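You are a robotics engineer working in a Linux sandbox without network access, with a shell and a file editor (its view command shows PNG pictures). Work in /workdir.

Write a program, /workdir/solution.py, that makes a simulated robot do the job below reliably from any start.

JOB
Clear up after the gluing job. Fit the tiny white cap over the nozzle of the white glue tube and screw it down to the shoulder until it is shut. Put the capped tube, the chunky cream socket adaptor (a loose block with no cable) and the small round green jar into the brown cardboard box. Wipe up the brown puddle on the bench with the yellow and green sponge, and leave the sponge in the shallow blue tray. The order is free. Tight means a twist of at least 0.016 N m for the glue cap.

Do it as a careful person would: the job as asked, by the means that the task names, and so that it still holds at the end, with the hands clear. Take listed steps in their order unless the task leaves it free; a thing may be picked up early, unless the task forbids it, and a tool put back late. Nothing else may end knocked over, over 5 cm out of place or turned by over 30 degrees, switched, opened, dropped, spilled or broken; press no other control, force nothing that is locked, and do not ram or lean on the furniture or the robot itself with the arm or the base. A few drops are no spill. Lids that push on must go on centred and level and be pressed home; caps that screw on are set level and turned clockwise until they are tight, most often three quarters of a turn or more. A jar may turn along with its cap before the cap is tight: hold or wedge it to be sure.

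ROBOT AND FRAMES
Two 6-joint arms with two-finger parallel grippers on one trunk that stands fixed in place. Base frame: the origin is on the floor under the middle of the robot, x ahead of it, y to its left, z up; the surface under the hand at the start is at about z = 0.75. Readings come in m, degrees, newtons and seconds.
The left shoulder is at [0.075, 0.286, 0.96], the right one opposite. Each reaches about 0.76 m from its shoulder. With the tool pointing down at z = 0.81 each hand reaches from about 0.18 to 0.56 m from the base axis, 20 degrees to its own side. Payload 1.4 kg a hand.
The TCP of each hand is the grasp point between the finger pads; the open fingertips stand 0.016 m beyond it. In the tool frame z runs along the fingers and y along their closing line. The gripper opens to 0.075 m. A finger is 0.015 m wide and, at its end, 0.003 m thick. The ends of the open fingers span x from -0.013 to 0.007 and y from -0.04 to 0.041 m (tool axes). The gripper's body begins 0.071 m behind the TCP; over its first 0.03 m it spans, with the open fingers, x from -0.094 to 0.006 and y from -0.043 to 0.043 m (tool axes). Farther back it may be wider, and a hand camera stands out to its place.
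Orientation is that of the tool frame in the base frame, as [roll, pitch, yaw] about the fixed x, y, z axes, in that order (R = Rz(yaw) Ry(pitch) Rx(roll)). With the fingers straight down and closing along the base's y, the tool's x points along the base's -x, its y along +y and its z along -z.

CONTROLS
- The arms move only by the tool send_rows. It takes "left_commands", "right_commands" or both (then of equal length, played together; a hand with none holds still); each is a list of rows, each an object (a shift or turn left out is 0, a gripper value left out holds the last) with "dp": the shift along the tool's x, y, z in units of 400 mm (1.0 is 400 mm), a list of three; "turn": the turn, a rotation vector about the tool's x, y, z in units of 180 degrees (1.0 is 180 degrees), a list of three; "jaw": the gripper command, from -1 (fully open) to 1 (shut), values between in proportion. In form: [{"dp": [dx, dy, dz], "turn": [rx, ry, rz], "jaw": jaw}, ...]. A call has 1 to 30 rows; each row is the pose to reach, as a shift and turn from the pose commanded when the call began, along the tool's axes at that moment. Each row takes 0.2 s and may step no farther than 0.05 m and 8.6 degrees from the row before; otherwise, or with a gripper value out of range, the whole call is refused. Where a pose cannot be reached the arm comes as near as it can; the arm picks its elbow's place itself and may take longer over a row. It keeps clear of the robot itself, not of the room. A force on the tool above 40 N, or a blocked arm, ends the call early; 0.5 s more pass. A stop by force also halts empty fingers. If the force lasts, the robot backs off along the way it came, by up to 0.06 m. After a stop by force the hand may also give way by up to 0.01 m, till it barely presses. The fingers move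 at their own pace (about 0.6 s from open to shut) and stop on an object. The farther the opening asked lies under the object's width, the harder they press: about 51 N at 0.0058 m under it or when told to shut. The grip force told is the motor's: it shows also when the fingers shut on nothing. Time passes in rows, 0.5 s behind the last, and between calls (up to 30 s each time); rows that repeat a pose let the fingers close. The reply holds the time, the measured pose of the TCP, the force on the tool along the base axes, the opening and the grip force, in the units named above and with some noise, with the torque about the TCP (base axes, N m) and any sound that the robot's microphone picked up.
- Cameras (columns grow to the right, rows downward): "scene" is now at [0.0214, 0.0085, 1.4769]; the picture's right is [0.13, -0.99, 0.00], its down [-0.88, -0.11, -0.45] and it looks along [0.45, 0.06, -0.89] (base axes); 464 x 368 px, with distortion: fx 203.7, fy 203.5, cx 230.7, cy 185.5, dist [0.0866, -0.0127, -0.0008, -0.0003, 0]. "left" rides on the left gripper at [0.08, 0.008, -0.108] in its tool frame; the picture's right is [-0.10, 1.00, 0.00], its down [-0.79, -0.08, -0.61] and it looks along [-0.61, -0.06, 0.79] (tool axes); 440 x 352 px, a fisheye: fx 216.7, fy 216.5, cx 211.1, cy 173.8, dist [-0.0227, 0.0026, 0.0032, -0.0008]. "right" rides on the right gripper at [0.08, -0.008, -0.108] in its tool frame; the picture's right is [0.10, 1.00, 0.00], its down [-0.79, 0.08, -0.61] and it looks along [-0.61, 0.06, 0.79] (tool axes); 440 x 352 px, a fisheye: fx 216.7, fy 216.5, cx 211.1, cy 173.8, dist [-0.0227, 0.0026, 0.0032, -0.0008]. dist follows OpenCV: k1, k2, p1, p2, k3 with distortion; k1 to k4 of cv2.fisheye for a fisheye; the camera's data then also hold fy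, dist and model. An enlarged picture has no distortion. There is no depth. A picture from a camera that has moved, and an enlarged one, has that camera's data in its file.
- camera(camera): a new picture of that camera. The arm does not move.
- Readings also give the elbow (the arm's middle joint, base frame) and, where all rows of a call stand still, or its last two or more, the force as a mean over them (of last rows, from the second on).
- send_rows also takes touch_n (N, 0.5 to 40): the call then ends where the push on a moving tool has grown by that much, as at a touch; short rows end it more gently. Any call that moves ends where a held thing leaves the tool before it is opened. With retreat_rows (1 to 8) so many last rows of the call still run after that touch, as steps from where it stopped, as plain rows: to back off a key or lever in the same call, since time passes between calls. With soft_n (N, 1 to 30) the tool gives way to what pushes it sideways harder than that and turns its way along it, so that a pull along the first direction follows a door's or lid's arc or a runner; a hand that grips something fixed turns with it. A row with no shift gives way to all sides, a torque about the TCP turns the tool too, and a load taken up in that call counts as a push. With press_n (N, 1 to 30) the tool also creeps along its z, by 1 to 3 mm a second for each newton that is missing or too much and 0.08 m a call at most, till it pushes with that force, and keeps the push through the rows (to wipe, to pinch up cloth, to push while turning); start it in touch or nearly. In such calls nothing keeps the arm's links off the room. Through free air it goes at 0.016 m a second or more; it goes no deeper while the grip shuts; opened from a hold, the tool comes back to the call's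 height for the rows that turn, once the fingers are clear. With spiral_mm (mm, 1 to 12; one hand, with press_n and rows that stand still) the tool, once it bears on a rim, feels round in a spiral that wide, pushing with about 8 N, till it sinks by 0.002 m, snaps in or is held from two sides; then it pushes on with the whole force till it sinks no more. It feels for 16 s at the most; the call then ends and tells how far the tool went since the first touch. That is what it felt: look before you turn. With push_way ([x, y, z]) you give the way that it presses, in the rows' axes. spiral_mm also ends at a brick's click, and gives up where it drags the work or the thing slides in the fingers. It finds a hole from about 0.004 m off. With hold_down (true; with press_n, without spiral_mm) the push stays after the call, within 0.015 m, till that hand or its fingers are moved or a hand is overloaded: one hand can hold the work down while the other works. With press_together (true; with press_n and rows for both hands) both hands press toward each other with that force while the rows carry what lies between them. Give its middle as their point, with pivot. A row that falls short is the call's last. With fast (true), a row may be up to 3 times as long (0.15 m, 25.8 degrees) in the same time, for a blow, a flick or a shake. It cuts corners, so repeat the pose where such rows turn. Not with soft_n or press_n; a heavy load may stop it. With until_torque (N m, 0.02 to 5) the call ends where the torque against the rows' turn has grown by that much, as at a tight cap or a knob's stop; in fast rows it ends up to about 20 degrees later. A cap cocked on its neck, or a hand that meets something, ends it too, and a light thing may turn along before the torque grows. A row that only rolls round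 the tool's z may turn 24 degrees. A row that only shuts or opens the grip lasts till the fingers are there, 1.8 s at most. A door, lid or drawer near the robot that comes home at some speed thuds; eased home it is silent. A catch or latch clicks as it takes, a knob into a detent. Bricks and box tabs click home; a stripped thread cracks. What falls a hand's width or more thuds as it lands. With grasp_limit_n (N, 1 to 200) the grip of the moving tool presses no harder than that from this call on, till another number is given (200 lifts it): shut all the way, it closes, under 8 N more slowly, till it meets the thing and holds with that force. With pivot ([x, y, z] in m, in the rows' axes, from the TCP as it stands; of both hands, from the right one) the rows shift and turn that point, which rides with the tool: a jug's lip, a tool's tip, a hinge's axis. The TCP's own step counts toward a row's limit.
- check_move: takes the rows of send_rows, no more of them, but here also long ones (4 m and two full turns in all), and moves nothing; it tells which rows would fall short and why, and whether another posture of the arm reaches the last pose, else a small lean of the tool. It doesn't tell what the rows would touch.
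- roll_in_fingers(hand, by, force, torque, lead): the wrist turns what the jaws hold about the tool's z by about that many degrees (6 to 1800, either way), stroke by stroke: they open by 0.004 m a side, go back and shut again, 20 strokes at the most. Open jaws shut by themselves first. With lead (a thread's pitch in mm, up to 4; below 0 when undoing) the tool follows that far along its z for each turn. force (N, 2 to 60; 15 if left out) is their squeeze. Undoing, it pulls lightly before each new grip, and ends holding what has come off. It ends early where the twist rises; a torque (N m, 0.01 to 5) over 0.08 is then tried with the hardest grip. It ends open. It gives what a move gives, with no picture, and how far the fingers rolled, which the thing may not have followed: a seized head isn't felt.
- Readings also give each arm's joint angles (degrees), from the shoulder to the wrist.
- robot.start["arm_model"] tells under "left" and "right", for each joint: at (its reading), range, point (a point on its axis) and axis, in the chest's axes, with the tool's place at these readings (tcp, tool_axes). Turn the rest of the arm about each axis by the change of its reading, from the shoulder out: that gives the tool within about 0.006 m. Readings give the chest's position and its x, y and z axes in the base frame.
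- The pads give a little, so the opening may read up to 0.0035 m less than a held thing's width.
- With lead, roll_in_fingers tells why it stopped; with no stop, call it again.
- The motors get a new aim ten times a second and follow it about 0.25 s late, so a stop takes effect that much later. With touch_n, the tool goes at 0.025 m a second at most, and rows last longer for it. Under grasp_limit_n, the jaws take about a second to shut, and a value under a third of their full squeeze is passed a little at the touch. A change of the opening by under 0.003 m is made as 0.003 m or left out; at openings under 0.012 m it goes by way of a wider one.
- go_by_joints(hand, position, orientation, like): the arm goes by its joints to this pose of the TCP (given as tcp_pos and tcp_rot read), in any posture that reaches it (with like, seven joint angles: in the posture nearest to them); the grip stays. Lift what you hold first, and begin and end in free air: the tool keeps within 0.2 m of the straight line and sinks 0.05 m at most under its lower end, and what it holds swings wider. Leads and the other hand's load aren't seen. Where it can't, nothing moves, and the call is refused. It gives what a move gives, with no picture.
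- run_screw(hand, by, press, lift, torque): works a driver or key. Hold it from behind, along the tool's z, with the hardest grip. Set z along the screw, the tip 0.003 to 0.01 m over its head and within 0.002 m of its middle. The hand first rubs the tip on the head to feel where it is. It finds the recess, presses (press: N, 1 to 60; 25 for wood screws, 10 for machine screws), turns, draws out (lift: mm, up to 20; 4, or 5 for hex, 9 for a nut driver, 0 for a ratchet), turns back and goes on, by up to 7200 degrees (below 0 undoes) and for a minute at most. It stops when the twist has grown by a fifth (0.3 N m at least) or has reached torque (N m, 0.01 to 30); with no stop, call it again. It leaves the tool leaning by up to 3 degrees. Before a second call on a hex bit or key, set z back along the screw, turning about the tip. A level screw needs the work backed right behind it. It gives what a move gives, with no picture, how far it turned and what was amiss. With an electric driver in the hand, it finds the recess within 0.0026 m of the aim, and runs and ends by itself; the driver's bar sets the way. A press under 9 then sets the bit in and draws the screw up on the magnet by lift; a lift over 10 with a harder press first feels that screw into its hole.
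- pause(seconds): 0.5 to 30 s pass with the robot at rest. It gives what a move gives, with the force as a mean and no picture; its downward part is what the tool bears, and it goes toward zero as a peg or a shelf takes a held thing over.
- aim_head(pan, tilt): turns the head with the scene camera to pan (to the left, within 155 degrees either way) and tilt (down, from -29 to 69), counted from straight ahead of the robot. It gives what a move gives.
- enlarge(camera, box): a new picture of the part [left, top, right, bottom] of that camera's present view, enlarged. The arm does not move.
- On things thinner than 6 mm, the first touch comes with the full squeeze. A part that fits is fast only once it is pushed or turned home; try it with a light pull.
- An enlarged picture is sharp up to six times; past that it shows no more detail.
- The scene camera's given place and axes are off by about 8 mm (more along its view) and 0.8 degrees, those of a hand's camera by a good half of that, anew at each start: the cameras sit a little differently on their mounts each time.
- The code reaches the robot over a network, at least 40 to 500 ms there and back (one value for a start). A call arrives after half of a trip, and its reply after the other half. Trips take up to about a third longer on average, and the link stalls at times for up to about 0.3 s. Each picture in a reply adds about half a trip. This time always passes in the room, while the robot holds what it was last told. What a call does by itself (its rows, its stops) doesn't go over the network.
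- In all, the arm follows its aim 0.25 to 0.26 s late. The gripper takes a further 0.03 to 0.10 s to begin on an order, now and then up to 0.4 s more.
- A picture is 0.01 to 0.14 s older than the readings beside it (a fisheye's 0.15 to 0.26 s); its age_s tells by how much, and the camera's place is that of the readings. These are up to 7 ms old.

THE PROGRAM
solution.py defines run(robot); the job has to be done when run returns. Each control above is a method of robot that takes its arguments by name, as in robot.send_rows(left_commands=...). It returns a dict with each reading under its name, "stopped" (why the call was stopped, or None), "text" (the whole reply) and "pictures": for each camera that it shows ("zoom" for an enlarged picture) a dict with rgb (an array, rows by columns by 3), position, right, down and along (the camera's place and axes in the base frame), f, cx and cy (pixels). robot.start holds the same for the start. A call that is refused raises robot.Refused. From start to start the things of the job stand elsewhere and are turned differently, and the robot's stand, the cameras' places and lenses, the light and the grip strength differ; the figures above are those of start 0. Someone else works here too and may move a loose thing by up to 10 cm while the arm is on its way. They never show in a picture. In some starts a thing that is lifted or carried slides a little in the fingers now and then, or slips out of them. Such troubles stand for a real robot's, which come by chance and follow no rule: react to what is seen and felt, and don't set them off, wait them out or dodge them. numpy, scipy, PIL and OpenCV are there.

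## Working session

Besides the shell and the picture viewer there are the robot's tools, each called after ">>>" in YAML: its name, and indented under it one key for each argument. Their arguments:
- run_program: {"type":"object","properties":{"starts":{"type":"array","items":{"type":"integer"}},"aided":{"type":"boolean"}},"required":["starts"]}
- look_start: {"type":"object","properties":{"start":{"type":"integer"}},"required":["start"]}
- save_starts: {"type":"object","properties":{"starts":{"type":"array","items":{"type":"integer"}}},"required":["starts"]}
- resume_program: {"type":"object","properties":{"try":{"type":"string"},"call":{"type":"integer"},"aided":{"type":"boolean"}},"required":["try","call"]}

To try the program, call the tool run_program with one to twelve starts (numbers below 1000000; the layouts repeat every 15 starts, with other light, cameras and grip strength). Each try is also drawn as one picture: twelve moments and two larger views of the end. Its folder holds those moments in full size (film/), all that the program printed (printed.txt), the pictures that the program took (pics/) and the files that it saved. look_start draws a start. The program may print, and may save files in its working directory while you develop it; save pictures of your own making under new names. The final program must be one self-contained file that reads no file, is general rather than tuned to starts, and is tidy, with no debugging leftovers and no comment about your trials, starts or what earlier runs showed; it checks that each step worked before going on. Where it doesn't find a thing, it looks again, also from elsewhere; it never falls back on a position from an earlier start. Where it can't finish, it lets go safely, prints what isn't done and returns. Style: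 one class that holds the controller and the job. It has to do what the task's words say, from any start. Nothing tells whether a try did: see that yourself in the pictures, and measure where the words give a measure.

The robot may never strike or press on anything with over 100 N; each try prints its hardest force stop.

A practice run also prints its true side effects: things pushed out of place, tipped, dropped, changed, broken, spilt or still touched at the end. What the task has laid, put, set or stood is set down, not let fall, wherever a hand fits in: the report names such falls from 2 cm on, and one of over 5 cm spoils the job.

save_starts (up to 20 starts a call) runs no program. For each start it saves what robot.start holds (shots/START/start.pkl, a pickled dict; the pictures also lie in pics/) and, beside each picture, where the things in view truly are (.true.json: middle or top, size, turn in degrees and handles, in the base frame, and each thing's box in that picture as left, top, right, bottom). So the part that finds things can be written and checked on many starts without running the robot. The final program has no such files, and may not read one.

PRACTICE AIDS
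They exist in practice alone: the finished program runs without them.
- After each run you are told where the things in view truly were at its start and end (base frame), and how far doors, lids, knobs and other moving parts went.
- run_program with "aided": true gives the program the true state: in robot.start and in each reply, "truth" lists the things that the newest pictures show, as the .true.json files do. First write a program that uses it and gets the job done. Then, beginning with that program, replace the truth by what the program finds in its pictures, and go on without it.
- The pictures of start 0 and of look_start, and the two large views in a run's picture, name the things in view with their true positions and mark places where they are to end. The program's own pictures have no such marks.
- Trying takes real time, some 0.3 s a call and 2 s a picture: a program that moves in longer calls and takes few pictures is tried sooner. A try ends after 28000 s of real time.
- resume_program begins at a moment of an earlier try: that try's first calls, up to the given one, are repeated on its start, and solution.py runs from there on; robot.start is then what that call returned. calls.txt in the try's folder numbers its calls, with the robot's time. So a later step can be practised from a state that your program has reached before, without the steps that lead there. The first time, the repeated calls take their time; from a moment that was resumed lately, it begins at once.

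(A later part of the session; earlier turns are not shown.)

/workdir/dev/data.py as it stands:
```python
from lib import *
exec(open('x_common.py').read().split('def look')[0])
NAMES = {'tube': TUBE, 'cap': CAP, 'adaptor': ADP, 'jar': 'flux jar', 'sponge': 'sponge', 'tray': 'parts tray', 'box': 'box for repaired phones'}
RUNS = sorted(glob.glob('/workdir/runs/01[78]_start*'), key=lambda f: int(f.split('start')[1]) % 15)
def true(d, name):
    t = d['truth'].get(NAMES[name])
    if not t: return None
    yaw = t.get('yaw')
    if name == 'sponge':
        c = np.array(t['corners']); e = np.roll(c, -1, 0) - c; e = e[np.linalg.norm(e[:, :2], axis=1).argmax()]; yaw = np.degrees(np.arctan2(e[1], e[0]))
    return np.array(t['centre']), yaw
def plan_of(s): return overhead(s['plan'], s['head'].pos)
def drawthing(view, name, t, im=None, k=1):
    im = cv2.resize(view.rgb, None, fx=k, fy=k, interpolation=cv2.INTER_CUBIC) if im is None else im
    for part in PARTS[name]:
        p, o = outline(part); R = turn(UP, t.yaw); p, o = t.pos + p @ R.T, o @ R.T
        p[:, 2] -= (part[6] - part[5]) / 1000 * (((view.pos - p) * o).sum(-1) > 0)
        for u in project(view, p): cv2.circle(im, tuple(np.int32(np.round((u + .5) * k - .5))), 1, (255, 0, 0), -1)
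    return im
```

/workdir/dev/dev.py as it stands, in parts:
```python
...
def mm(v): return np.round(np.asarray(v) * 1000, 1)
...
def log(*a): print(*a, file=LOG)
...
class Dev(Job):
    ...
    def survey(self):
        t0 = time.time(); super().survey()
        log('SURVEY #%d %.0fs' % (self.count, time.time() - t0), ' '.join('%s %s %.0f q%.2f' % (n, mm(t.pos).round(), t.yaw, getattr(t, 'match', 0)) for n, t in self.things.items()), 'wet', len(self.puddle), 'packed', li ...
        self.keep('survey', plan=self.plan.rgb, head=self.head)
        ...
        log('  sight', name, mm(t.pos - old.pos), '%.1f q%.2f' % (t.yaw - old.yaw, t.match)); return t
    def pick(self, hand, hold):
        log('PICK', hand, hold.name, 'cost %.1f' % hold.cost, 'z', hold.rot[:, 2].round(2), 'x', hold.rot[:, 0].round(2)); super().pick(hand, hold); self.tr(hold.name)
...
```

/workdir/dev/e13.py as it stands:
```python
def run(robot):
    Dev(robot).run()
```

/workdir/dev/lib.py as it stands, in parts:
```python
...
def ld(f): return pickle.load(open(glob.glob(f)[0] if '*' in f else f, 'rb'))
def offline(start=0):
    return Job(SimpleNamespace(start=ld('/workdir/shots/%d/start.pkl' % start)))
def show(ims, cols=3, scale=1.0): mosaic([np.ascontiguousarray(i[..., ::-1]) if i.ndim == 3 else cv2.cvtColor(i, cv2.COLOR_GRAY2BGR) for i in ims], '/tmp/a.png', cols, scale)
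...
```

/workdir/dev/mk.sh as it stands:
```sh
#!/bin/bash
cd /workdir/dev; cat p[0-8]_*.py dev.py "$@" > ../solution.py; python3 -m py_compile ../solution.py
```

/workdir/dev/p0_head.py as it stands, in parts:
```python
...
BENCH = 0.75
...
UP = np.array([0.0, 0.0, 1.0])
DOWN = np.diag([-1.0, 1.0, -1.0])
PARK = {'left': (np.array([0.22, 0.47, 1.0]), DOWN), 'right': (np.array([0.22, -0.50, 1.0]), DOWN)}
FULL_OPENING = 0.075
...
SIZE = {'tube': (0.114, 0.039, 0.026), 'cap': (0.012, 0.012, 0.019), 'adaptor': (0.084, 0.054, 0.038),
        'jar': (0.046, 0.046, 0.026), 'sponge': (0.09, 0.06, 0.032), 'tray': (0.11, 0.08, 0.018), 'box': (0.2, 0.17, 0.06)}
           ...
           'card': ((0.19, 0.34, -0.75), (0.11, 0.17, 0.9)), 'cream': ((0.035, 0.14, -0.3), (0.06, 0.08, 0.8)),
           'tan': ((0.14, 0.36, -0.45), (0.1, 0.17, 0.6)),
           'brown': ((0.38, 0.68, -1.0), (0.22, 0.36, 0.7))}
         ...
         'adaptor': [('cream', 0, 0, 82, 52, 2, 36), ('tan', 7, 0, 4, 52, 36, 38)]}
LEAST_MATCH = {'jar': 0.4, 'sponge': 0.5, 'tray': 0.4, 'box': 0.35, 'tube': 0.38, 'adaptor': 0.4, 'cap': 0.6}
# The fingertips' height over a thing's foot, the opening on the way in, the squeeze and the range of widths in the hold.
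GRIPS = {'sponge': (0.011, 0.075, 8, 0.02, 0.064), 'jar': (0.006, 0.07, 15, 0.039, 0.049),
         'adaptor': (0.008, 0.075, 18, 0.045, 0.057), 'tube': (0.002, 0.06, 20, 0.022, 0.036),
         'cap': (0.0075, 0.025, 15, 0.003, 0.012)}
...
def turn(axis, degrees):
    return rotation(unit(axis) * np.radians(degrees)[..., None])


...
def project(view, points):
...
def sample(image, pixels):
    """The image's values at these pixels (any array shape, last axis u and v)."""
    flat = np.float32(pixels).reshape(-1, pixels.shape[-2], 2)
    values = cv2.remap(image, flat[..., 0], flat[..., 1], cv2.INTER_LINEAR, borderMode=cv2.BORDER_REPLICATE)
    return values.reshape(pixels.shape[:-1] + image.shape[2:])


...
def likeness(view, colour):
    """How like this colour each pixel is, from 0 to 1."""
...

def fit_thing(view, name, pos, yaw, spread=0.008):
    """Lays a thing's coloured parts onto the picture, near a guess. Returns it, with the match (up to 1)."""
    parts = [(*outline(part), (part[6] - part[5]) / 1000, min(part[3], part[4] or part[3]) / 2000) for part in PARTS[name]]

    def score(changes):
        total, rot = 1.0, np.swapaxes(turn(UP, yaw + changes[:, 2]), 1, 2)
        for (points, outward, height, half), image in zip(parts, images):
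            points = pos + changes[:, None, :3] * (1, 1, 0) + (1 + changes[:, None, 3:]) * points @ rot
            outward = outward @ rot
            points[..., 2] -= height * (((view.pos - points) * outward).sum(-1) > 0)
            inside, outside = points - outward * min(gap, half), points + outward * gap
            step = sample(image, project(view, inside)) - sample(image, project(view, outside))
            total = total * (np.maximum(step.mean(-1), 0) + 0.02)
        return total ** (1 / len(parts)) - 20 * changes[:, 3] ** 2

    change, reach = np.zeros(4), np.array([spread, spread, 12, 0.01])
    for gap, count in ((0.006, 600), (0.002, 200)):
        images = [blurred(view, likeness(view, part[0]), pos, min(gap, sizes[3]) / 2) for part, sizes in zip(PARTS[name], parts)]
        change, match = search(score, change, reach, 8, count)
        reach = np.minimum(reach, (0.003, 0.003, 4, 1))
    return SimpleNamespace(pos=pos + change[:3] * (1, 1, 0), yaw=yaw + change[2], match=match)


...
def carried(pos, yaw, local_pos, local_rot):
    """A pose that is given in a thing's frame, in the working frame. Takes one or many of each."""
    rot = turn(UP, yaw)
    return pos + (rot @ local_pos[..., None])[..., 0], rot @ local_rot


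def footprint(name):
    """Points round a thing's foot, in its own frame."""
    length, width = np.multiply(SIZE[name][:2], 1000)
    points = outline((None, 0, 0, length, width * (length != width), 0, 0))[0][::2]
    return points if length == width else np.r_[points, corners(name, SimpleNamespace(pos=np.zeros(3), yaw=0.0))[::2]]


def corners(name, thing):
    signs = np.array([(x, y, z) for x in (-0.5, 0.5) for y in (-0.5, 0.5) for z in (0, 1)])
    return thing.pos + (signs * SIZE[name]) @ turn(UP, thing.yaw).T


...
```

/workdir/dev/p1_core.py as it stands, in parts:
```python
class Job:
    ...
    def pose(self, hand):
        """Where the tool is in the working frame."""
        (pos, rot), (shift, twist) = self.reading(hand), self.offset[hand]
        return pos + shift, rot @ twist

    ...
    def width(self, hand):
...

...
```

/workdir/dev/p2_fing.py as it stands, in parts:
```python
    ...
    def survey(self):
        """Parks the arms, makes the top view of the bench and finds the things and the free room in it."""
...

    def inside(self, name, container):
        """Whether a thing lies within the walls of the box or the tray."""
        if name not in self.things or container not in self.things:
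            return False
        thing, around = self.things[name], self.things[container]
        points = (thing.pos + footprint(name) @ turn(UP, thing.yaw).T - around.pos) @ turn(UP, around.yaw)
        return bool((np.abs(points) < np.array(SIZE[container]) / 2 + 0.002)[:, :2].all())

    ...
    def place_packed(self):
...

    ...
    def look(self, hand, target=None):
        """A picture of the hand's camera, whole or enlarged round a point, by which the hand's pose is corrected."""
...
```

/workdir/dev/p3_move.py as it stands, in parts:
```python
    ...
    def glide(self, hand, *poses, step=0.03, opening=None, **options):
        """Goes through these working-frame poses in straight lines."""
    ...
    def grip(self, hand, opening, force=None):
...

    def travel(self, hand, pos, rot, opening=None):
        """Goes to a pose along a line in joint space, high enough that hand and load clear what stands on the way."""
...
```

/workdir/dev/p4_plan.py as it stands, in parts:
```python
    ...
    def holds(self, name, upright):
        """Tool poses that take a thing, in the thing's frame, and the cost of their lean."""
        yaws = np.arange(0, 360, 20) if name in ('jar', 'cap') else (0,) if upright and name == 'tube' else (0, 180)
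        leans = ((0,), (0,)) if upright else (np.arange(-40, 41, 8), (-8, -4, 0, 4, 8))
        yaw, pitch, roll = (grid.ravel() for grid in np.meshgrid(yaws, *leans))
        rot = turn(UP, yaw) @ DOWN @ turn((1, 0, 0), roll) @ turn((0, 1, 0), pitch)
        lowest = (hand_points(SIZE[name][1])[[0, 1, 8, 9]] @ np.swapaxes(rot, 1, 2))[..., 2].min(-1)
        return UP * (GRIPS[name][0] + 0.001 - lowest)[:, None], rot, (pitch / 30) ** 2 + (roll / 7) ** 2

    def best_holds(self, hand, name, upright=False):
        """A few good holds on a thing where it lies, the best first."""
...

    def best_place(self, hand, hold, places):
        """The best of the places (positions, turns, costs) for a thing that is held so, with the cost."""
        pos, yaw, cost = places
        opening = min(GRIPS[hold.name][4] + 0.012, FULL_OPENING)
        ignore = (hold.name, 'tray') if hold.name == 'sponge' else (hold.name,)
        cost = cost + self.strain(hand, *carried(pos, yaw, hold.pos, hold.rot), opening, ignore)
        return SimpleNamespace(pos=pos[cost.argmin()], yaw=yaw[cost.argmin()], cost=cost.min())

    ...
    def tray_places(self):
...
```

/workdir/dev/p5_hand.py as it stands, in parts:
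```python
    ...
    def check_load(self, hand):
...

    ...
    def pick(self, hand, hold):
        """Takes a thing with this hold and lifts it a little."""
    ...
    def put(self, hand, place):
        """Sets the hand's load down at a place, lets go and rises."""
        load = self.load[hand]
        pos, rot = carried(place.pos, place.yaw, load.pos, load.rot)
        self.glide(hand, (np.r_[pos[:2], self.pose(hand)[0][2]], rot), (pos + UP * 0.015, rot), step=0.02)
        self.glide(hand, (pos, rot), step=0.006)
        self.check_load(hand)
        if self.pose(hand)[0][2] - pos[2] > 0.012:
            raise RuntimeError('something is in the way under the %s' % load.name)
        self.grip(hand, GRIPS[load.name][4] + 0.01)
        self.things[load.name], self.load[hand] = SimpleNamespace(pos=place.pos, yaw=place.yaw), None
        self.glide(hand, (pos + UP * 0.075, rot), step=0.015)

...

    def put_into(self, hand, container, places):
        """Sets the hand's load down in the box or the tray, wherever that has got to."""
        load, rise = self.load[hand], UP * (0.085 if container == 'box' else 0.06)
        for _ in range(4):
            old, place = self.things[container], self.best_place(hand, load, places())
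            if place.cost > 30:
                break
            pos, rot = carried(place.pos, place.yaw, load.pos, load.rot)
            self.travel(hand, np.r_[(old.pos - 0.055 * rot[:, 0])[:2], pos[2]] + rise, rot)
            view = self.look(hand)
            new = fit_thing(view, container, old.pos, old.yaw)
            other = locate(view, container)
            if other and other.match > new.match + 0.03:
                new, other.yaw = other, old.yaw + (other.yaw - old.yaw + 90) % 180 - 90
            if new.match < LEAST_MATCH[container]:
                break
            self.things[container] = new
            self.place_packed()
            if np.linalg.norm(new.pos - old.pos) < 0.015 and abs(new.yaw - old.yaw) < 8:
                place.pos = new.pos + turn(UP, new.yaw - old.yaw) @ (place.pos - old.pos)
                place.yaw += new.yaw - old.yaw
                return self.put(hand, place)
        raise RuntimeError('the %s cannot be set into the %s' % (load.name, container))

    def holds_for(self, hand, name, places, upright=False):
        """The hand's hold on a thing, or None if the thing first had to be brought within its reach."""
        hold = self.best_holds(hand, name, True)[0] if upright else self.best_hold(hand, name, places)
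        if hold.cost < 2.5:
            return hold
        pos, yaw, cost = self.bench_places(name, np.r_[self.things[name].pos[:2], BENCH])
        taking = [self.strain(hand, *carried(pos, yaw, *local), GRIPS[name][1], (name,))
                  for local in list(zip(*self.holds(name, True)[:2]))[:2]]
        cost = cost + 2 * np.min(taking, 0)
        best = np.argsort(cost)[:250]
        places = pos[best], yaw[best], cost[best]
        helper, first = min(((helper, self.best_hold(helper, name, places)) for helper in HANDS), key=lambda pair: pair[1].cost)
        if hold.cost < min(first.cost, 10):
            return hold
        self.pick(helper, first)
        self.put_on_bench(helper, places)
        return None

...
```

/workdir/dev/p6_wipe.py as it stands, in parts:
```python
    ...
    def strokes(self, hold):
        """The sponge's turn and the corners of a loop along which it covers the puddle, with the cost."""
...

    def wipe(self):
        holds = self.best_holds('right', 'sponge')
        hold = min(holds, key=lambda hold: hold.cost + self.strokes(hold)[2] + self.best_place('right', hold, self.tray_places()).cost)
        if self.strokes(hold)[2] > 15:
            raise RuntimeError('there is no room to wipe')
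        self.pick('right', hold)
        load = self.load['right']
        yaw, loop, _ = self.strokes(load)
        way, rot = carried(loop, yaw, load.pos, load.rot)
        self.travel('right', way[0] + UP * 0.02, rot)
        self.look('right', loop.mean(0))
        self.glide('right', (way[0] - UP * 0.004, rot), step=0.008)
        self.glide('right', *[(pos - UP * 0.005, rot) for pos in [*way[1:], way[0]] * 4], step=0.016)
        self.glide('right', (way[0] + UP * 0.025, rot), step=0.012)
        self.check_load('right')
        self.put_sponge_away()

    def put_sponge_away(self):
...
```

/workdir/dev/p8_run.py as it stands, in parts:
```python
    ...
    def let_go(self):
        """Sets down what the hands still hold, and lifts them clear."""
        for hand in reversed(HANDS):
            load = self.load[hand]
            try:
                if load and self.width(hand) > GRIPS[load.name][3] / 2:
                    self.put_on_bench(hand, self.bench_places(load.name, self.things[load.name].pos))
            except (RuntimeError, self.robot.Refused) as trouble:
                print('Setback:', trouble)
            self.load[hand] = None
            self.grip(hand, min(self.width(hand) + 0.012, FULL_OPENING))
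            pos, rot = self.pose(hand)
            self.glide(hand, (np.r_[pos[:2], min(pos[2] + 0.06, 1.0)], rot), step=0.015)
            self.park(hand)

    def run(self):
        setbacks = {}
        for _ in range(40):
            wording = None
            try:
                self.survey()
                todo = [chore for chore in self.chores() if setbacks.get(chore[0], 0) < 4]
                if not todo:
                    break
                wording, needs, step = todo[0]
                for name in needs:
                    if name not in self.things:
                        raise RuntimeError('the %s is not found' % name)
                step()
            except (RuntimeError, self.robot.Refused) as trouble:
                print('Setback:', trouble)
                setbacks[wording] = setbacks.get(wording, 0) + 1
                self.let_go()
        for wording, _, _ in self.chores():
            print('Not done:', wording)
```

View /tmp/a.png

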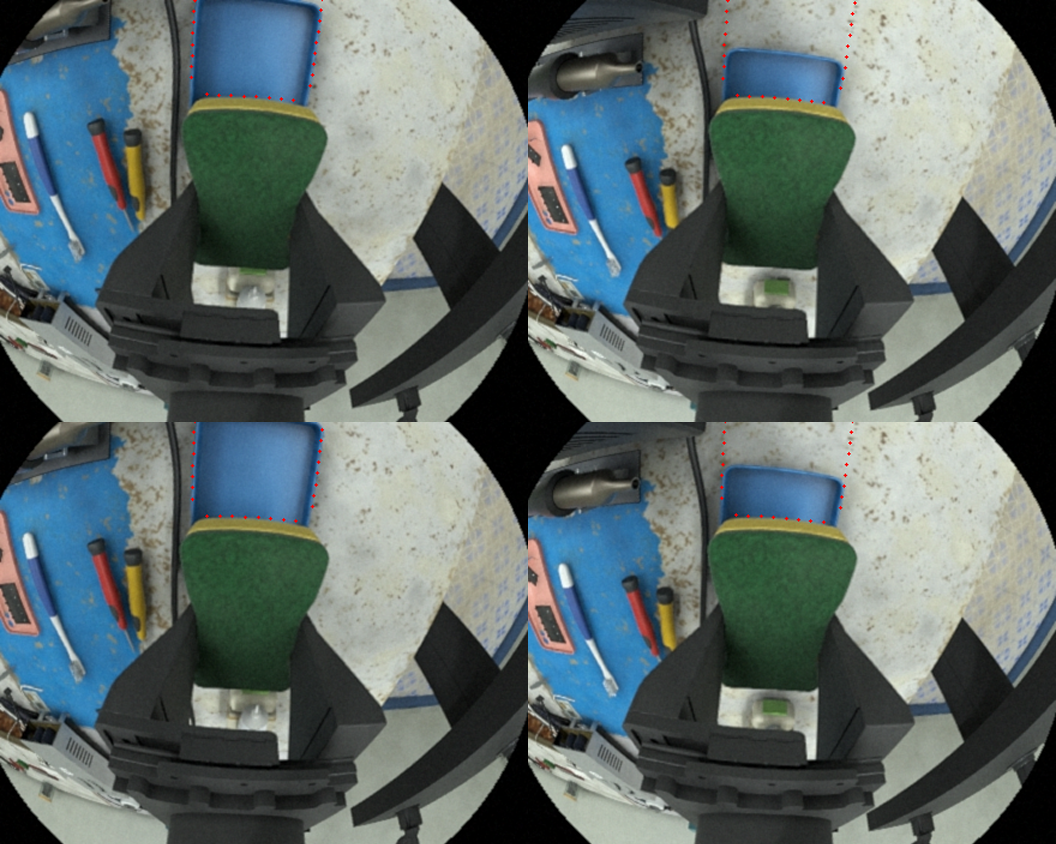

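```bash
cd /workdir/dev; python3 - <<'E'
import re
def sub(f,a,b):
    s=open(f).read(); assert s.count(a)==1,(f,a,s.count(a)); open(f,'w').write(s.replace(a,b))
open('sub.py','w').write('''def sub(f,a,b):
    s=open(f).read(); assert s.count(a)==1,(f,a,s.count(a)); open(f,'w').write(s.replace(a,b))
def between(f,a,b,new):
    s=open(f).read(); assert s.count(a)==1,(f,a,s.count(a)); i=s.index(a); j=s.index(b,i+1) if b else len(s); open(f,'w').write(s[:i]+new+s[j:])
''')
sub('p0_head.py','''def fit_thing(view, name, pos, yaw, spread=0.008):
    """Lays a thing's coloured parts onto the picture, near a guess. Returns it, with the match (up to 1)."""
''','''def fit_thing(view, name, pos, yaw, seen=None):
    """Lays a thing's coloured parts onto the picture, near a guess. Returns it, with the match (up to 1).

    Edges count only where the mask of the seen part, if there is one, is set.
    """
''')
sub('p0_head.py','''            inside, outside = points - outward * min(gap, half), points + outward * gap
            step = sample(image, project(view, inside)) - sample(image, project(view, outside))
            total = total * (np.maximum(step.mean(-1), 0) + 0.02)
''','''            inside, outside = project(view, points - outward * min(gap, half)), project(view, points + outward * gap)
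            step = sample(image, inside) - sample(image, outside)
            if seen is not None:
                weight = sample(seen, inside) * sample(seen, outside)
                step = step * weight / np.maximum(weight.mean(-1, keepdims=True), 0.35)
            total = total * (np.maximum(step.mean(-1), 0) + 0.02)
''')
sub('p0_head.py','np.array([spread, spread, 12, 0.01])','np.array([0.008, 0.008, 12, 0.01])')
sub('p0_head.py',"""           'tan': (""","""           'black': ((0.0, 0.0, -2.2), (0.3, 0.3, 1.3)), 'tan': (""")
from sub import between
between('p5_hand.py','    def put_into(','    def holds_for','''    def unhidden(self, hand, view):
        """The mask of the part of a hand's picture that neither the hand nor its load hides."""
        (pos, rot), load = self.pose(hand), self.load[hand]
        block = pos + (corners(load.name, ORIGIN) - load.pos) @ load.rot @ rot.T
        hidden = np.uint8(likeness(view, 'black') > 0.5)
        cv2.fillConvexPoly(hidden, cv2.convexHull(np.int32(project(view, (block[:, None] + block) / 2)).reshape(-1, 2)), 1)
        return 1 - np.float32(cv2.dilate(hidden, np.ones((9, 9)), borderType=cv2.BORDER_CONSTANT, borderValue=1))

    def put_into(self, hand, container, places):
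        """Sets the hand's load down in the box or the tray, wherever that has got to."""
        load = self.load[hand]
        for _ in range(3):
            old, place = self.found(container), self.best_place(hand, load, places())
            if place.cost > 30:
                break
            pos, rot = carried(place.pos, place.yaw, load.pos, load.rot)
            over = (old.pos + pos) / 2 if container == 'box' else old.pos - 0.022 * rot[:, 0]
            self.travel(hand, np.r_[over[:2], pos[2] + SIZE[container][2] + 0.03], rot)
            view = self.look(hand)
            new = fit_thing(view, container, old.pos, old.yaw, self.unhidden(hand, view))
            if new.match > 0.5 and np.linalg.norm(new.pos - old.pos) < 0.015 and abs(new.yaw - old.yaw) < 8:
                self.things[container] = new
                self.place_packed()
                place.pos = new.pos + turn(UP, new.yaw - old.yaw) @ (place.pos - old.pos)
                place.yaw += new.yaw - old.yaw
                return self.put(hand, place)
            self.survey()
        raise RuntimeError('the %s cannot be set into the %s' % (load.name, container))

''')
sub('p0_head.py',"corners(name, SimpleNamespace(pos=np.zeros(3), yaw=0.0))","corners(name, ORIGIN)")
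sub('p0_head.py',"PARK = {","ORIGIN = SimpleNamespace(pos=np.zeros(3), yaw=0.0)\nPARK = {")
sub('p2_fing.py',"    def inside(self",'''    def found(self, name):
        if name not in self.things:
            raise RuntimeError('the %s is not found' % name)
        return self.things[name]

    def inside(self''')
sub('p8_run.py',"""                    if name not in self.things:
                        raise RuntimeError('the %s is not found' % name)
""","""                    self.found(name)
""")
sub('p8_run.py',"self.things[load.name].pos))","np.r_[self.pose(hand)[0][:2], BENCH]))")
E
cat > t4.py <<'E'
from data import *
ims=[]; J=offline()
for k in ('033','036','066','069'):
    d=ld('/workdir/runs/020_start0/k%s_r.pkl'%k); v=d['view']; old=ld('/workdir/runs/020_start0/k009_survey.pkl')['things']['tray']
    J.load=d['load']; J.pose=lambda h: d['pose'][h]
    seen=J.unhidden('right',v)
    new=fit_thing(v,'tray',old.pos,old.yaw,seen)
    print(mm(old.pos),old.yaw, mm(new.pos),new.yaw,new.match)
    im=drawthing(v,'tray',new); im[seen==0,2]=150
    ims.append(im)
show(ims,2,1.0)
E
python3 t4.py
```

```text
[ 516.7 -294.9  750. ] 89.88026442676659 [ 520.1 -300.4  750. ] 89.1527311060183 0.7903360866472214
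[ 516.7 -294.9  750. ] 89.88026442676659 [ 516.1 -294.   750. ] 89.69378059189435 0.8087242158640034
[ 516.7 -294.9  750. ] 89.88026442676659 [ 516.3 -288.1  750. ] 89.4775797195386 0.7948846943796315
[ 516.7 -294.9  750. ] 89.88026442676659 [ 516.4 -293.5  750. ] 89.34873835852345 0.8602593495164658
```

View /tmp/a.png

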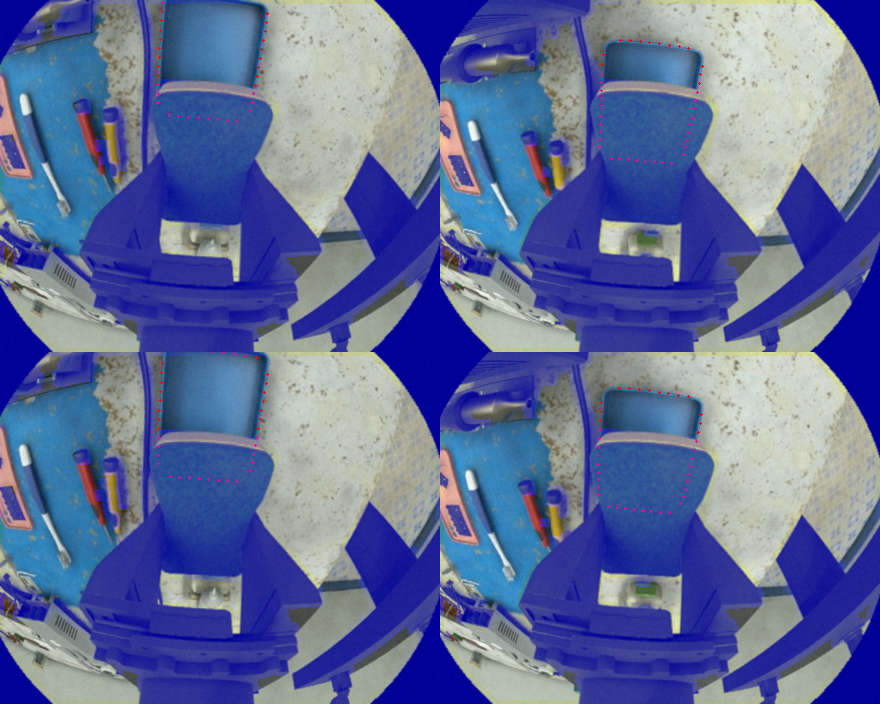

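```bash
cd /workdir/dev; ./mk.sh e13.py
```

```text
(no output)
```

>>> run_program:
  starts: [0]
  aided: true

```text
start 0: the program ran to its end; ended at 107 s after 58 calls; force stops 0; side effects: tray was pushed out of place; tray is still touched; sponge is still touched; picture: runs/021_start0/film.png
truly, at the start (base frame, m): screen glue tube middle [0.5, -0.058, 0.796], turned 89.0 degrees; box for repaired phones middle [0.429, 0.378, 0.78], turned 37.0 degrees; cream socket adaptor middle [0.5, -0.064, 0.769], turned 90.0 degrees; flux jar middle [0.52, 0.07, 0.762], turned 90.0 degrees; sponge middle [0.402, -0.338, 0.766]; parts tray top [0.52, -0.29, 0.751], turned 88.0 degrees; green flux lid middle [0.52, 0.07, 0.771], turned 90.0 degrees; parts tray middle [0.52, -0.29, 0.759], turned 90.0 degrees; yellow screwdriver middle [0.613, -0.178, 0.756], turned 87.0 degrees; hot air heat knob middle [0.569, -0.402, 0.808], turned to -0.0 degrees (shut -120.0, open 120.0); hot air station flex middle [0.613, -0.032, 0.757]; red screwdriver middle [0.636, -0.188, 0.756], turned 98.0 degrees; hot air station plug middle [0.61, 0.2, 0.783], turned 90.0 degrees; hot air switch middle [0.574, -0.445, 0.807], turned to 12.0 degrees (shut 12.0, open -12.0)
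truly, at the end (base frame, m): screen glue tube middle [0.5, -0.058, 0.796], turned 89.0 degrees; box for repaired phones middle [0.429, 0.378, 0.78], turned 37.0 degrees; cream socket adaptor middle [0.5, -0.064, 0.769], turned 90.0 degrees; flux jar middle [0.52, 0.07, 0.762], turned 90.0 degrees; sponge middle [0.219, -0.5, 0.985]; parts tray top [0.221, -0.498, 0.968], turned -2.0 degrees; parts tray middle [0.221, -0.498, 0.976], turned 0.0 degrees; hot air heat knob middle [0.569, -0.402, 0.808], turned to -0.0 degrees (shut -120.0, open 120.0); soldering station plug middle [0.61, 0.491, 0.783], turned 90.0 degrees; black phone charger middle [0.61, 0.394, 0.792], turned 90.0 degrees
truly, parts that move: hot air heat knob turns from -120 (shut) to 120 (open) degrees: -0 at the start, -0 to -0 on the way, -0 at the end; hot air switch turns from 12 (shut) to -12 (open) degrees: 12 at the start, 12 to 12 on the way, 12 at the end
Setback: the sponge is not found
Setback: the sponge is not found
Setback: the sponge is not found
```

```bash
cd /workdir/runs/021_start0; cut -c1-250 log.txt | sed -n '38,400p' | grep -v '^#' | head -150
```

```text
SURVEY #44 14s jar [518.  64. 750.] 46 q0.89 tray [ 660. -145.  750.] 94 q0.44 box [430. 372. 750.] 37 q0.75 tube [496. -69. 788.] 270 q0.86 adaptor [496. -69. 750.] 270 q0.00 cap [ 496. -174.  750.] 0 q0.88 wet 0 packed []
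SETBACK Traceback (most recent call last):
  File "solution.py", line 1232, in run
    self.found(name)
    ~~~~~~~~~~^^^^^^
  File "solution.py", line 653, in found
    raise RuntimeError('the %s is not found' % name)
RuntimeError: the sponge is not found

SURVEY #51 8s jar [518.  64. 750.] 76 q0.89 tray [ 660. -144.  750.] 93 q0.43 box [430. 372. 750.] 37 q0.76 tube [496. -69. 788.] 270 q0.86 adaptor [496. -69. 750.] 270 q0.00 cap [ 496. -174.  750.] 0 q0.89 wet 0 packed []
SETBACK Traceback (most recent call last):
  File "solution.py", line 1232, in run
    self.found(name)
    ~~~~~~~~~~^^^^^^
  File "solution.py", line 653, in found
    raise RuntimeError('the %s is not found' % name)
RuntimeError: the sponge is not found

SURVEY #58 8s jar [518.  64. 750.] 16 q0.89 tray [ 660. -145.  750.] 93 q0.43 box [430. 372. 750.] 37 q0.75 tube [496. -69. 788.] 270 q0.86 adaptor [496. -69. 750.] 270 q0.00 cap [ 496. -174.  750.] 0 q0.89 wet 0 packed []
SETBACK Traceback (most recent call last):
  File "solution.py", line 1232, in run
    self.found(name)
    ~~~~~~~~~~^^^^^^
  File "solution.py", line 653, in found
    raise RuntimeError('the %s is not found' % name)
RuntimeError: the sponge is not found
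```

```bash
cd /workdir/runs/021_start0; cut -c1-200 log.txt | sed -n '24,38p'
```

```text
  truth sponge [0.403, -0.34, 0.789] yaw None tilt None None
#25 41s send r 13 at [ 381.1 -169.   815.6] F [-3.0, -1.1, 0.0] w 0.049 5.2  
#26 42s send r 1 at [ 382.1 -169.6  796.9] F [-0.3, 1.5, 1.2] w 0.049 4.6  
  reg right 252 [-0.6 -6.5 -0.7] change [ 1.3 -2.5  0.4] [ 0.7 -0.3 -0. ]
#28 44s send r 3 at [ 383.3 -169.9  778.2] F [-1.0, 0.0, 4.0] w 0.049 5.6  
#29 50s send r 30 at [ 385.4 -104.4  778. ] F [-7.5, -4.4, 3.5] w 0.049 5.4  
#30 55s send r 18 at [ 390.4 -161.7  779.3] F [5.7, 3.6, -0.4] w 0.049 5.4  
#31 56s send r 3 at [ 381.4 -170.2  804.1] F [3.1, 2.1, -2.3] w 0.049 5.0  
#32 60s send r 18 at [ 515.4 -273.4  827.6] F [-12.4, -2.4, 0.5] w 0.049 4.7  
#33 61s send r 1 at [ 515.6 -274.1  826.1] F [10.4, 2.6, -1.3] w 0.049 4.6  
  reg right False [ 0.8 -1.1 -0.7] change [0. 0. 0.] [0. 0. 0.]
PUT right sponge [ 519.9 -295.5  752. ] 90 cost 0.0
#35 63s send r 4 at [ 521.4 -295.2  795.7] F [1.2, 0.3, 2.3] w 0.049 5.2  
#36 65s send r 3 at [ 521.3 -295.2  781.1] F [4.7, 1.1, 1.8] w 0.049 5.8  
#37 71s send r 3 at [ 520.9 -295.2  780.7] F [-0.8, 0.0, 2.0] w 0.0701 0.2  
```

```bash
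cd /workdir/dev; python3 - <<'E'
from sub import *
sub('p0_head.py',"(0.011, 0.075, 8, 0.02, 0.064), 'jar': (0.006, 0.07, 15, 0.039, 0.049)","(0.011, 0.075, 8, 0.02, 0.059), 'jar': (0.006, 0.07, 15, 0.039, 0.051)")
sub('p0_head.py',"18, 0.045, 0.057), 'tube': (0.002, 0.06, 20, 0.022, 0.036)","18, 0.045, 0.06), 'tube': (0.002, 0.06, 20, 0.022, 0.038)")
sub('p0_head.py',"'tray': 0.4,","'tray': 0.5,")
sub('p5_hand.py',"GRIPS[load.name][4] + 0.01)","GRIPS[load.name][4] + 0.005)")
sub('p4_plan.py',"opening = min(GRIPS[hold.name][4] + 0.012, FULL_OPENING)","opening = GRIPS[hold.name][4] + 0.005")
sub('p4_plan.py',"""        yaw, pitch, roll = (grid.ravel() for grid in np.meshgrid(yaws, *leans))
""","""        yaw, pitch, roll, rise = (grid.ravel() for grid in np.meshgrid(yaws, *leans, (0, 0.01) if name == 'sponge' else 0))
""")
sub('p4_plan.py',"(GRIPS[name][0] + 0.001 - lowest)[:, None], rot, (pitch / 30) ** 2 + (roll / 7) ** 2","(GRIPS[name][0] + 0.001 + rise - lowest)[:, None], rot, (pitch / 30) ** 2 + (roll / 7) ** 2 + 200 * rise")
between('p6_wipe.py',"    def wipe(self):","        load = self.load['right']","""    def wipe(self):
        if not self.load['right']:
            holds = self.best_holds('right', 'sponge')
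            for hold in holds:
                hold.cost += self.strokes(hold)[2] + self.best_place('right', hold, self.tray_places()).cost
            self.pick('right', min(holds, key=lambda hold: hold.cost))
""")
sub('p6_wipe.py',"""        yaw, loop, _ = self.strokes(load)
""","""        yaw, loop, cost = self.strokes(load)
        if cost > 20:
            raise RuntimeError('there is no room to wipe')
""")
sub('p6_wipe.py',"""        self.check_load('right')
        self.put_sponge_away()
""","""        self.check_load('right')
""")
sub('p2_fing.py',"""        if name not in self.things:
            raise RuntimeError('the %s is not found' % name)
        return self.things[name]
""","""        if name not in self.things and name not in [load.name for load in self.load.values() if load]:
            raise RuntimeError('the %s is not found' % name)
        return self.things.get(name)
""")
E
./mk.sh e13.py; cat > lg.sh <<'E'
#!/bin/bash
# lg.sh RUN [all]
d=$(ls -d /workdir/runs/$1* | head -1)
if [ "$2" = all ]; then cut -c1-${W:-220} $d/log.txt; else grep -v -e '^#' -e '^  reg .* [0-9]* \[' -e '~~~' -e 'Traceback' -e '^    self' -e '^    raise' $d/log.txt | cut -c1-${W:-260}; fi
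E
chmod +x lg.sh
```

```text
(no output)
```

>>> run_program:
  starts: [0]
  aided: true

```text
start 0: the program ran to its end; ended at 110 s after 63 calls; force stops 0; side effects: sponge on the floor; sponge was dropped, not set down; picture: runs/022_start0/film.png
truly, at the start (base frame, m): screen glue tube middle [0.5, -0.058, 0.796], turned 89.0 degrees; box for repaired phones middle [0.429, 0.378, 0.78], turned 37.0 degrees; cream socket adaptor middle [0.5, -0.064, 0.769], turned 90.0 degrees; flux jar middle [0.52, 0.07, 0.762], turned 90.0 degrees; sponge middle [0.402, -0.338, 0.766]; parts tray top [0.52, -0.29, 0.751], turned 88.0 degrees; green flux lid middle [0.52, 0.07, 0.771], turned 90.0 degrees; parts tray middle [0.52, -0.29, 0.759], turned 90.0 degrees; yellow screwdriver middle [0.613, -0.178, 0.756], turned 87.0 degrees; hot air heat knob middle [0.569, -0.402, 0.808], turned to -0.0 degrees (shut -120.0, open 120.0); hot air station flex middle [0.613, -0.032, 0.757]; red screwdriver middle [0.636, -0.188, 0.756], turned 98.0 degrees; hot air station plug middle [0.61, 0.2, 0.783], turned 90.0 degrees; hot air switch middle [0.574, -0.445, 0.807], turned to 12.0 degrees (shut 12.0, open -12.0)
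truly, at the end (base frame, m): screen glue tube middle [0.5, -0.058, 0.796], turned 89.0 degrees; box for repaired phones middle [0.429, 0.378, 0.78], turned 37.0 degrees; cream socket adaptor middle [0.5, -0.064, 0.769], turned 90.0 degrees; flux jar middle [0.52, 0.07, 0.762], turned 90.0 degrees; sponge middle [0.22, -0.495, 0.016]; parts tray top [0.52, -0.29, 0.751], turned 88.0 degrees; hot air heat knob middle [0.569, -0.402, 0.808], turned to -0.0 degrees (shut -120.0, open 120.0); parts tray middle [0.52, -0.29, 0.759], turned 90.0 degrees; soldering station plug middle [0.61, 0.491, 0.783], turned 90.0 degrees; black phone charger middle [0.61, 0.394, 0.792], turned 90.0 degrees
truly, parts that move: hot air heat knob turns from -120 (shut) to 120 (open) degrees: -0 at the start, -0 to -0 on the way, -0 at the end; hot air switch turns from 12 (shut) to -12 (open) degrees: 12 at the start, 12 to 12 on the way, 12 at the end
Setback: the sponge is not found
Setback: the sponge is not found
Setback: the sponge is not found
```

```bash
/workdir/dev/lg.sh 022 | head -150
```

```text
SURVEY #9 10s jar [518.  64. 750.] 56 q0.89 sponge [ 398. -341.  750.] 43 q0.94 tray [ 517. -295.  750.] 90 q0.82 box [430. 372. 750.] 37 q0.75 tube [496. -69. 788.] 270 q0.86 adaptor [496. -69. 750.] 270 q0.00 cap [ 496. -174.  750.] 0 q0.88 wet 6555 packed [
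PICK right sponge cost 0.0 z [ 0.  0. -1.] x [-1.  0.  0.]
  fingers right [-1.8  3.   2.9] 0.9
  sight sponge [-0.1 -0.7  0. ] -0.3 q0.95
  sight sponge [ 0.1 -0.1  0. ] -0.1 q0.90
  truth sponge [0.403, -0.339, 0.789] yaw None tilt None None
SURVEY #36 15s jar [518.  64. 750.] -24 q0.89 tray [ 517. -295.  750.] 90 q0.83 box [430. 372. 750.] 37 q0.75 tube [496. -69. 788.] 270 q0.86 adaptor [496. -69. 750.] 270 q0.00 cap [ 496. -174.  750.] 0 q0.89 wet 0 packed []
PUT right sponge [ 516.1 -293.5  752. ] 90 cost 0.0
SURVEY #49 13s jar [518.  64. 750.] -4 q0.89 tray [ 517. -295.  750.] 90 q0.83 box [430. 372. 750.] 37 q0.76 tube [496. -69. 788.] 270 q0.86 adaptor [496. -69. 750.] 270 q0.00 cap [ 496. -174.  750.] 0 q0.89 wet 0 packed []
  File "solution.py", line 1233, in run
  File "solution.py", line 653, in found
RuntimeError: the sponge is not found

    TEXT ['heard: thud']
SURVEY #56 6s jar [518.  64. 750.] 77 q0.89 tray [ 517. -295.  750.] 90 q0.82 box [430. 372. 750.] 37 q0.75 tube [496. -69. 788.] 270 q0.86 adaptor [496. -69. 750.] 270 q0.00 cap [ 496. -174.  750.] 0 q0.89 wet 0 packed []
  File "solution.py", line 1233, in run
  File "solution.py", line 653, in found
RuntimeError: the sponge is not found

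SURVEY #63 6s jar [518.  64. 750.] 66 q0.89 tray [ 517. -295.  750.] 90 q0.83 box [430. 372. 750.] 37 q0.75 tube [496. -69. 788.] 270 q0.86 adaptor [496. -69. 750.] 270 q0.00 cap [ 496. -174.  750.] 0 q0.89 wet 0 packed []
  File "solution.py", line 1233, in run
  File "solution.py", line 653, in found
RuntimeError: the sponge is not found
```

```bash
/workdir/dev/lg.sh 022 all | sed -n '29,50p' | cut -c1-170
```

```text
#29 54s send r 18 at [ 392.6 -160.7  777.6] F [4.8, 1.8, -0.5] w 0.0493 4.8  
#30 55s send r 3 at [ 383.1 -169.8  801.4] F [-0.5, 0.1, -2.6] w 0.0493 5.6  
#31 60s send r 23 at [ 218.3 -500.7 1000.1] F [1.2, 0.1, -2.6] w 0.0493 5.4  
#32 61s send r 1 at [ 220.  -501.  1001.3] F [4.0, -3.7, 3.1] w 0.0493 4.9  
#33 62s go_b r 0 at [ 220.3 -500.6 1001.1] F [-0.4, 0.4, -1.1] w 0.0493 5.3  
SURVEY #36 15s jar [518.  64. 750.] -24 q0.89 tray [ 517. -295.  750.] 90 q0.83 box [430. 372. 750.] 37 q0.75 tube [496. -69. 788.] 270 q0.86 adaptor [496. -69. 750.] 270
#37 73s send r 21 at [ 514.7 -269.2  827. ] F [-7.8, -1.0, 0.1] w 0.0493 5.4  
#38 74s send r 1 at [ 513.6 -271.7  823.2] F [2.7, 0.4, -1.4] w 0.0493 5.5  
  reg right 97 [-2.8 -0.9 -1.1] change [-3.6  0.  -0.4] [0.  0.  0.1]
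PUT right sponge [ 516.1 -293.5  752. ] 90 cost 0.0
#40 76s send r 4 at [ 516.3 -292.   794.5] F [0.4, 0.7, 1.2] w 0.0493 6.0  
#41 78s send r 3 at [ 516.5 -293.   780.4] F [0.2, 0.4, 1.0] w 0.0493 5.6  
#42 79s send r 3 at [ 515.6 -293.4  778.9] F [-1.7, 0.0, 0.7] w 0.0643 0.1  
#43 81s send r 5 at [ 516.8 -292.7  852.6] F [5.0, 0.8, -1.2] w 0.0638 0.4  
#44 86s send r 19 at [ 220.3 -500.7 1000.7] F [2.5, -2.2, 0.8] w 0.0638 0.5  
#45 87s send r 1 at [ 219.6 -499.9  998.4] F [-2.3, 2.2, -1.8] w 0.0638 0.7  
#46 88s go_b r 0 at [ 219.8 -500.   998.4] F [0.0, -0.2, -0.5] w 0.0638 0.4  
SURVEY #49 13s jar [518.  64. 750.] -4 q0.89 tray [ 517. -295.  750.] 90 q0.83 box [430. 372. 750.] 37 q0.76 tube [496. -69. 788.] 270 q0.86 adaptor [496. -69. 750.] 270 
SETBACK Traceback (most recent call last):
  File "solution.py", line 1233, in run
    self.found(name)
    ~~~~~~~~~~^^^^^^
```

View /workdir/runs/022_start0/film.png

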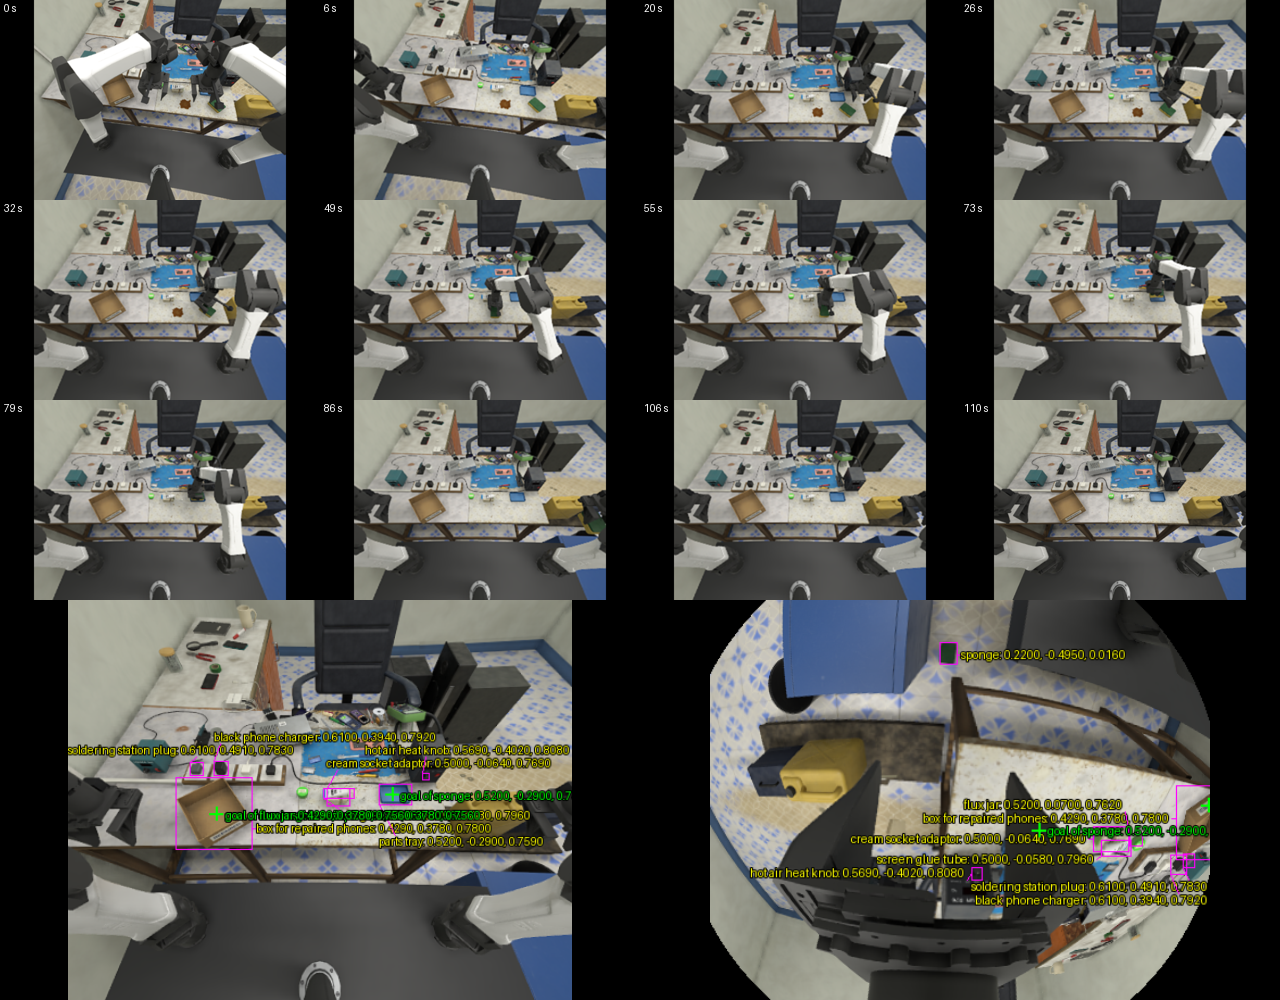

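```bash
cd /workdir/dev; python3 - <<'E'
from sub import *
sub('p5_hand.py',"""        self.things[load.name], self.load[hand] = SimpleNamespace(pos=place.pos, yaw=place.yaw), None
""","""        if load.name == 'sponge':  # the fingers have room to open wide only above the tray's rim
            self.glide(hand, (pos + UP * 0.011, rot), step=0.006)
            self.grip(hand, FULL_OPENING)
        self.things[load.name], self.load[hand] = SimpleNamespace(pos=place.pos, yaw=place.yaw), None
""")
between('p5_hand.py',"    def put_into(","    def holds_for",'''    def sight_container(self, hand, name):
        """Finds the box or the tray past the hand's load, first where it was and then all round there."""
        old, view = self.things[name], self.look(hand)
        seen = self.unhidden(hand, view)
        new = fit_thing(view, name, old.pos, old.yaw, seen)
        if new.match < 0.62:
            steps = np.linspace(-0.08, 0.08, 5)
            fits = [fit_thing(view, name, old.pos + (x, y, 0), old.yaw, seen) for x in steps for y in steps]
            new = max([new] + fits, key=lambda fit: fit.match - np.linalg.norm(fit.pos - old.pos))
        if new.match < LEAST_MATCH[name]:
            raise RuntimeError('the %s is not where it was' % name)
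        self.things[name] = new
        self.place_packed()
        return new

    def put_into(self, hand, container, places):
        """Sets the hand's load down in the box or the tray, wherever that has got to."""
        load = self.load[hand]
        for _ in range(4):
            old, place = self.things[container], self.best_place(hand, load, places())
            if place.cost > 30:
                break
            pos, rot = carried(place.pos, place.yaw, load.pos, load.rot)
            over = (old.pos + pos) / 2 if container == 'box' else old.pos - 0.022 * rot[:, 0]
            self.travel(hand, np.r_[over[:2], pos[2] + SIZE[container][2] + 0.02], rot)
            new = self.sight_container(hand, container)
            if np.linalg.norm(new.pos - old.pos) < 0.015 and abs(new.yaw - old.yaw) < 8:
                place.pos = new.pos + turn(UP, new.yaw - old.yaw) @ (place.pos - old.pos)
                place.yaw += new.yaw - old.yaw
                return self.put(hand, place)
        raise RuntimeError('the %s cannot be set into the %s' % (load.name, container))

''')
between('p6_wipe.py',"    def wipe(self):","        load = self.load['right']","""    def wipe(self):
        holds = self.best_holds('right', 'sponge')
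        for hold in holds:
            hold.cost += self.strokes(hold)[2] + self.best_place('right', hold, self.tray_places()).cost
        self.pick('right', min(holds, key=lambda hold: hold.cost))
""")
sub('p6_wipe.py',"""        self.check_load('right')
""","""        self.check_load('right')
        self.put_sponge_away()
""")
between('p2_fing.py',"    def found(self","    def inside(self","")
sub('p8_run.py',"""                    self.found(name)
""","""                    if name not in self.things:
                        raise RuntimeError('the %s is not found' % name)
""")
sub('p8_run.py',"""            self.grip(hand, min(self.width(hand) + 0.012, FULL_OPENING))
""","""            if self.jaw[hand] > 0.9:
                self.grip(hand, self.width(hand) + 0.02)
""")
sub('dev.py',"    def pick(self","""    def sight_container(self, hand, name):
        old = self.things[name]; t = super().sight_container(hand, name)
        log('  sight', name, mm(t.pos - old.pos), '%.1f q%.2f' % (t.yaw - old.yaw, t.match)); return t
    def pick(self""")
sub('dev.py',"""' '.join('%s %s %.0f q%.2f' % (n, mm(t.pos).round(), t.yaw, getattr(t, 'match', 0))""","""' '.join('%s %d,%d%s %.0f q%.2f' % (n[:3], *mm(t.pos[:2]), '^' * bool(t.pos[2] > 0.77), t.yaw, getattr(t, 'match', 0))""")
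E
./mk.sh e13.py
```

```text
(no output)
```

>>> run_program:
  starts: [0]
  aided: true

```text
start 0: the program ran to its end; ended at 93 s after 55 calls; force stops 0; side effects: none; picture: runs/023_start0/film.png
truly, at the start (base frame, m): screen glue tube middle [0.5, -0.058, 0.796], turned 89.0 degrees; box for repaired phones middle [0.429, 0.378, 0.78], turned 37.0 degrees; cream socket adaptor middle [0.5, -0.064, 0.769], turned 90.0 degrees; flux jar middle [0.52, 0.07, 0.762], turned 90.0 degrees; sponge middle [0.402, -0.338, 0.766]; parts tray top [0.52, -0.29, 0.751], turned 88.0 degrees; green flux lid middle [0.52, 0.07, 0.771], turned 90.0 degrees; parts tray middle [0.52, -0.29, 0.759], turned 90.0 degrees; yellow screwdriver middle [0.613, -0.178, 0.756], turned 87.0 degrees; hot air heat knob middle [0.569, -0.402, 0.808], turned to -0.0 degrees (shut -120.0, open 120.0); hot air station flex middle [0.613, -0.032, 0.757]; red screwdriver middle [0.636, -0.188, 0.756], turned 98.0 degrees; hot air station plug middle [0.61, 0.2, 0.783], turned 90.0 degrees; hot air switch middle [0.574, -0.445, 0.807], turned to 12.0 degrees (shut 12.0, open -12.0)
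truly, at the end (base frame, m): screen glue tube middle [0.5, -0.058, 0.796], turned 89.0 degrees; box for repaired phones middle [0.429, 0.378, 0.78], turned 37.0 degrees; cream socket adaptor middle [0.5, -0.064, 0.769], turned 90.0 degrees; flux jar middle [0.52, 0.07, 0.762], turned 90.0 degrees; sponge middle [0.52, -0.288, 0.768]; parts tray top [0.52, -0.29, 0.751], turned 88.0 degrees; hot air heat knob middle [0.569, -0.402, 0.808], turned to -0.0 degrees (shut -120.0, open 120.0); parts tray middle [0.52, -0.29, 0.759], turned 90.0 degrees; soldering station plug middle [0.61, 0.491, 0.783], turned 90.0 degrees; black phone charger middle [0.61, 0.394, 0.792], turned 90.0 degrees
truly, parts that move: hot air heat knob turns from -120 (shut) to 120 (open) degrees: -0 at the start, -0 to -0 on the way, -0 at the end; hot air switch turns from 12 (shut) to -12 (open) degrees: 12 at the start, 12 to 12 on the way, 12 at the end
Setback: the tray is not found
Setback: the tray is not found
Setback: the tray is not found
```

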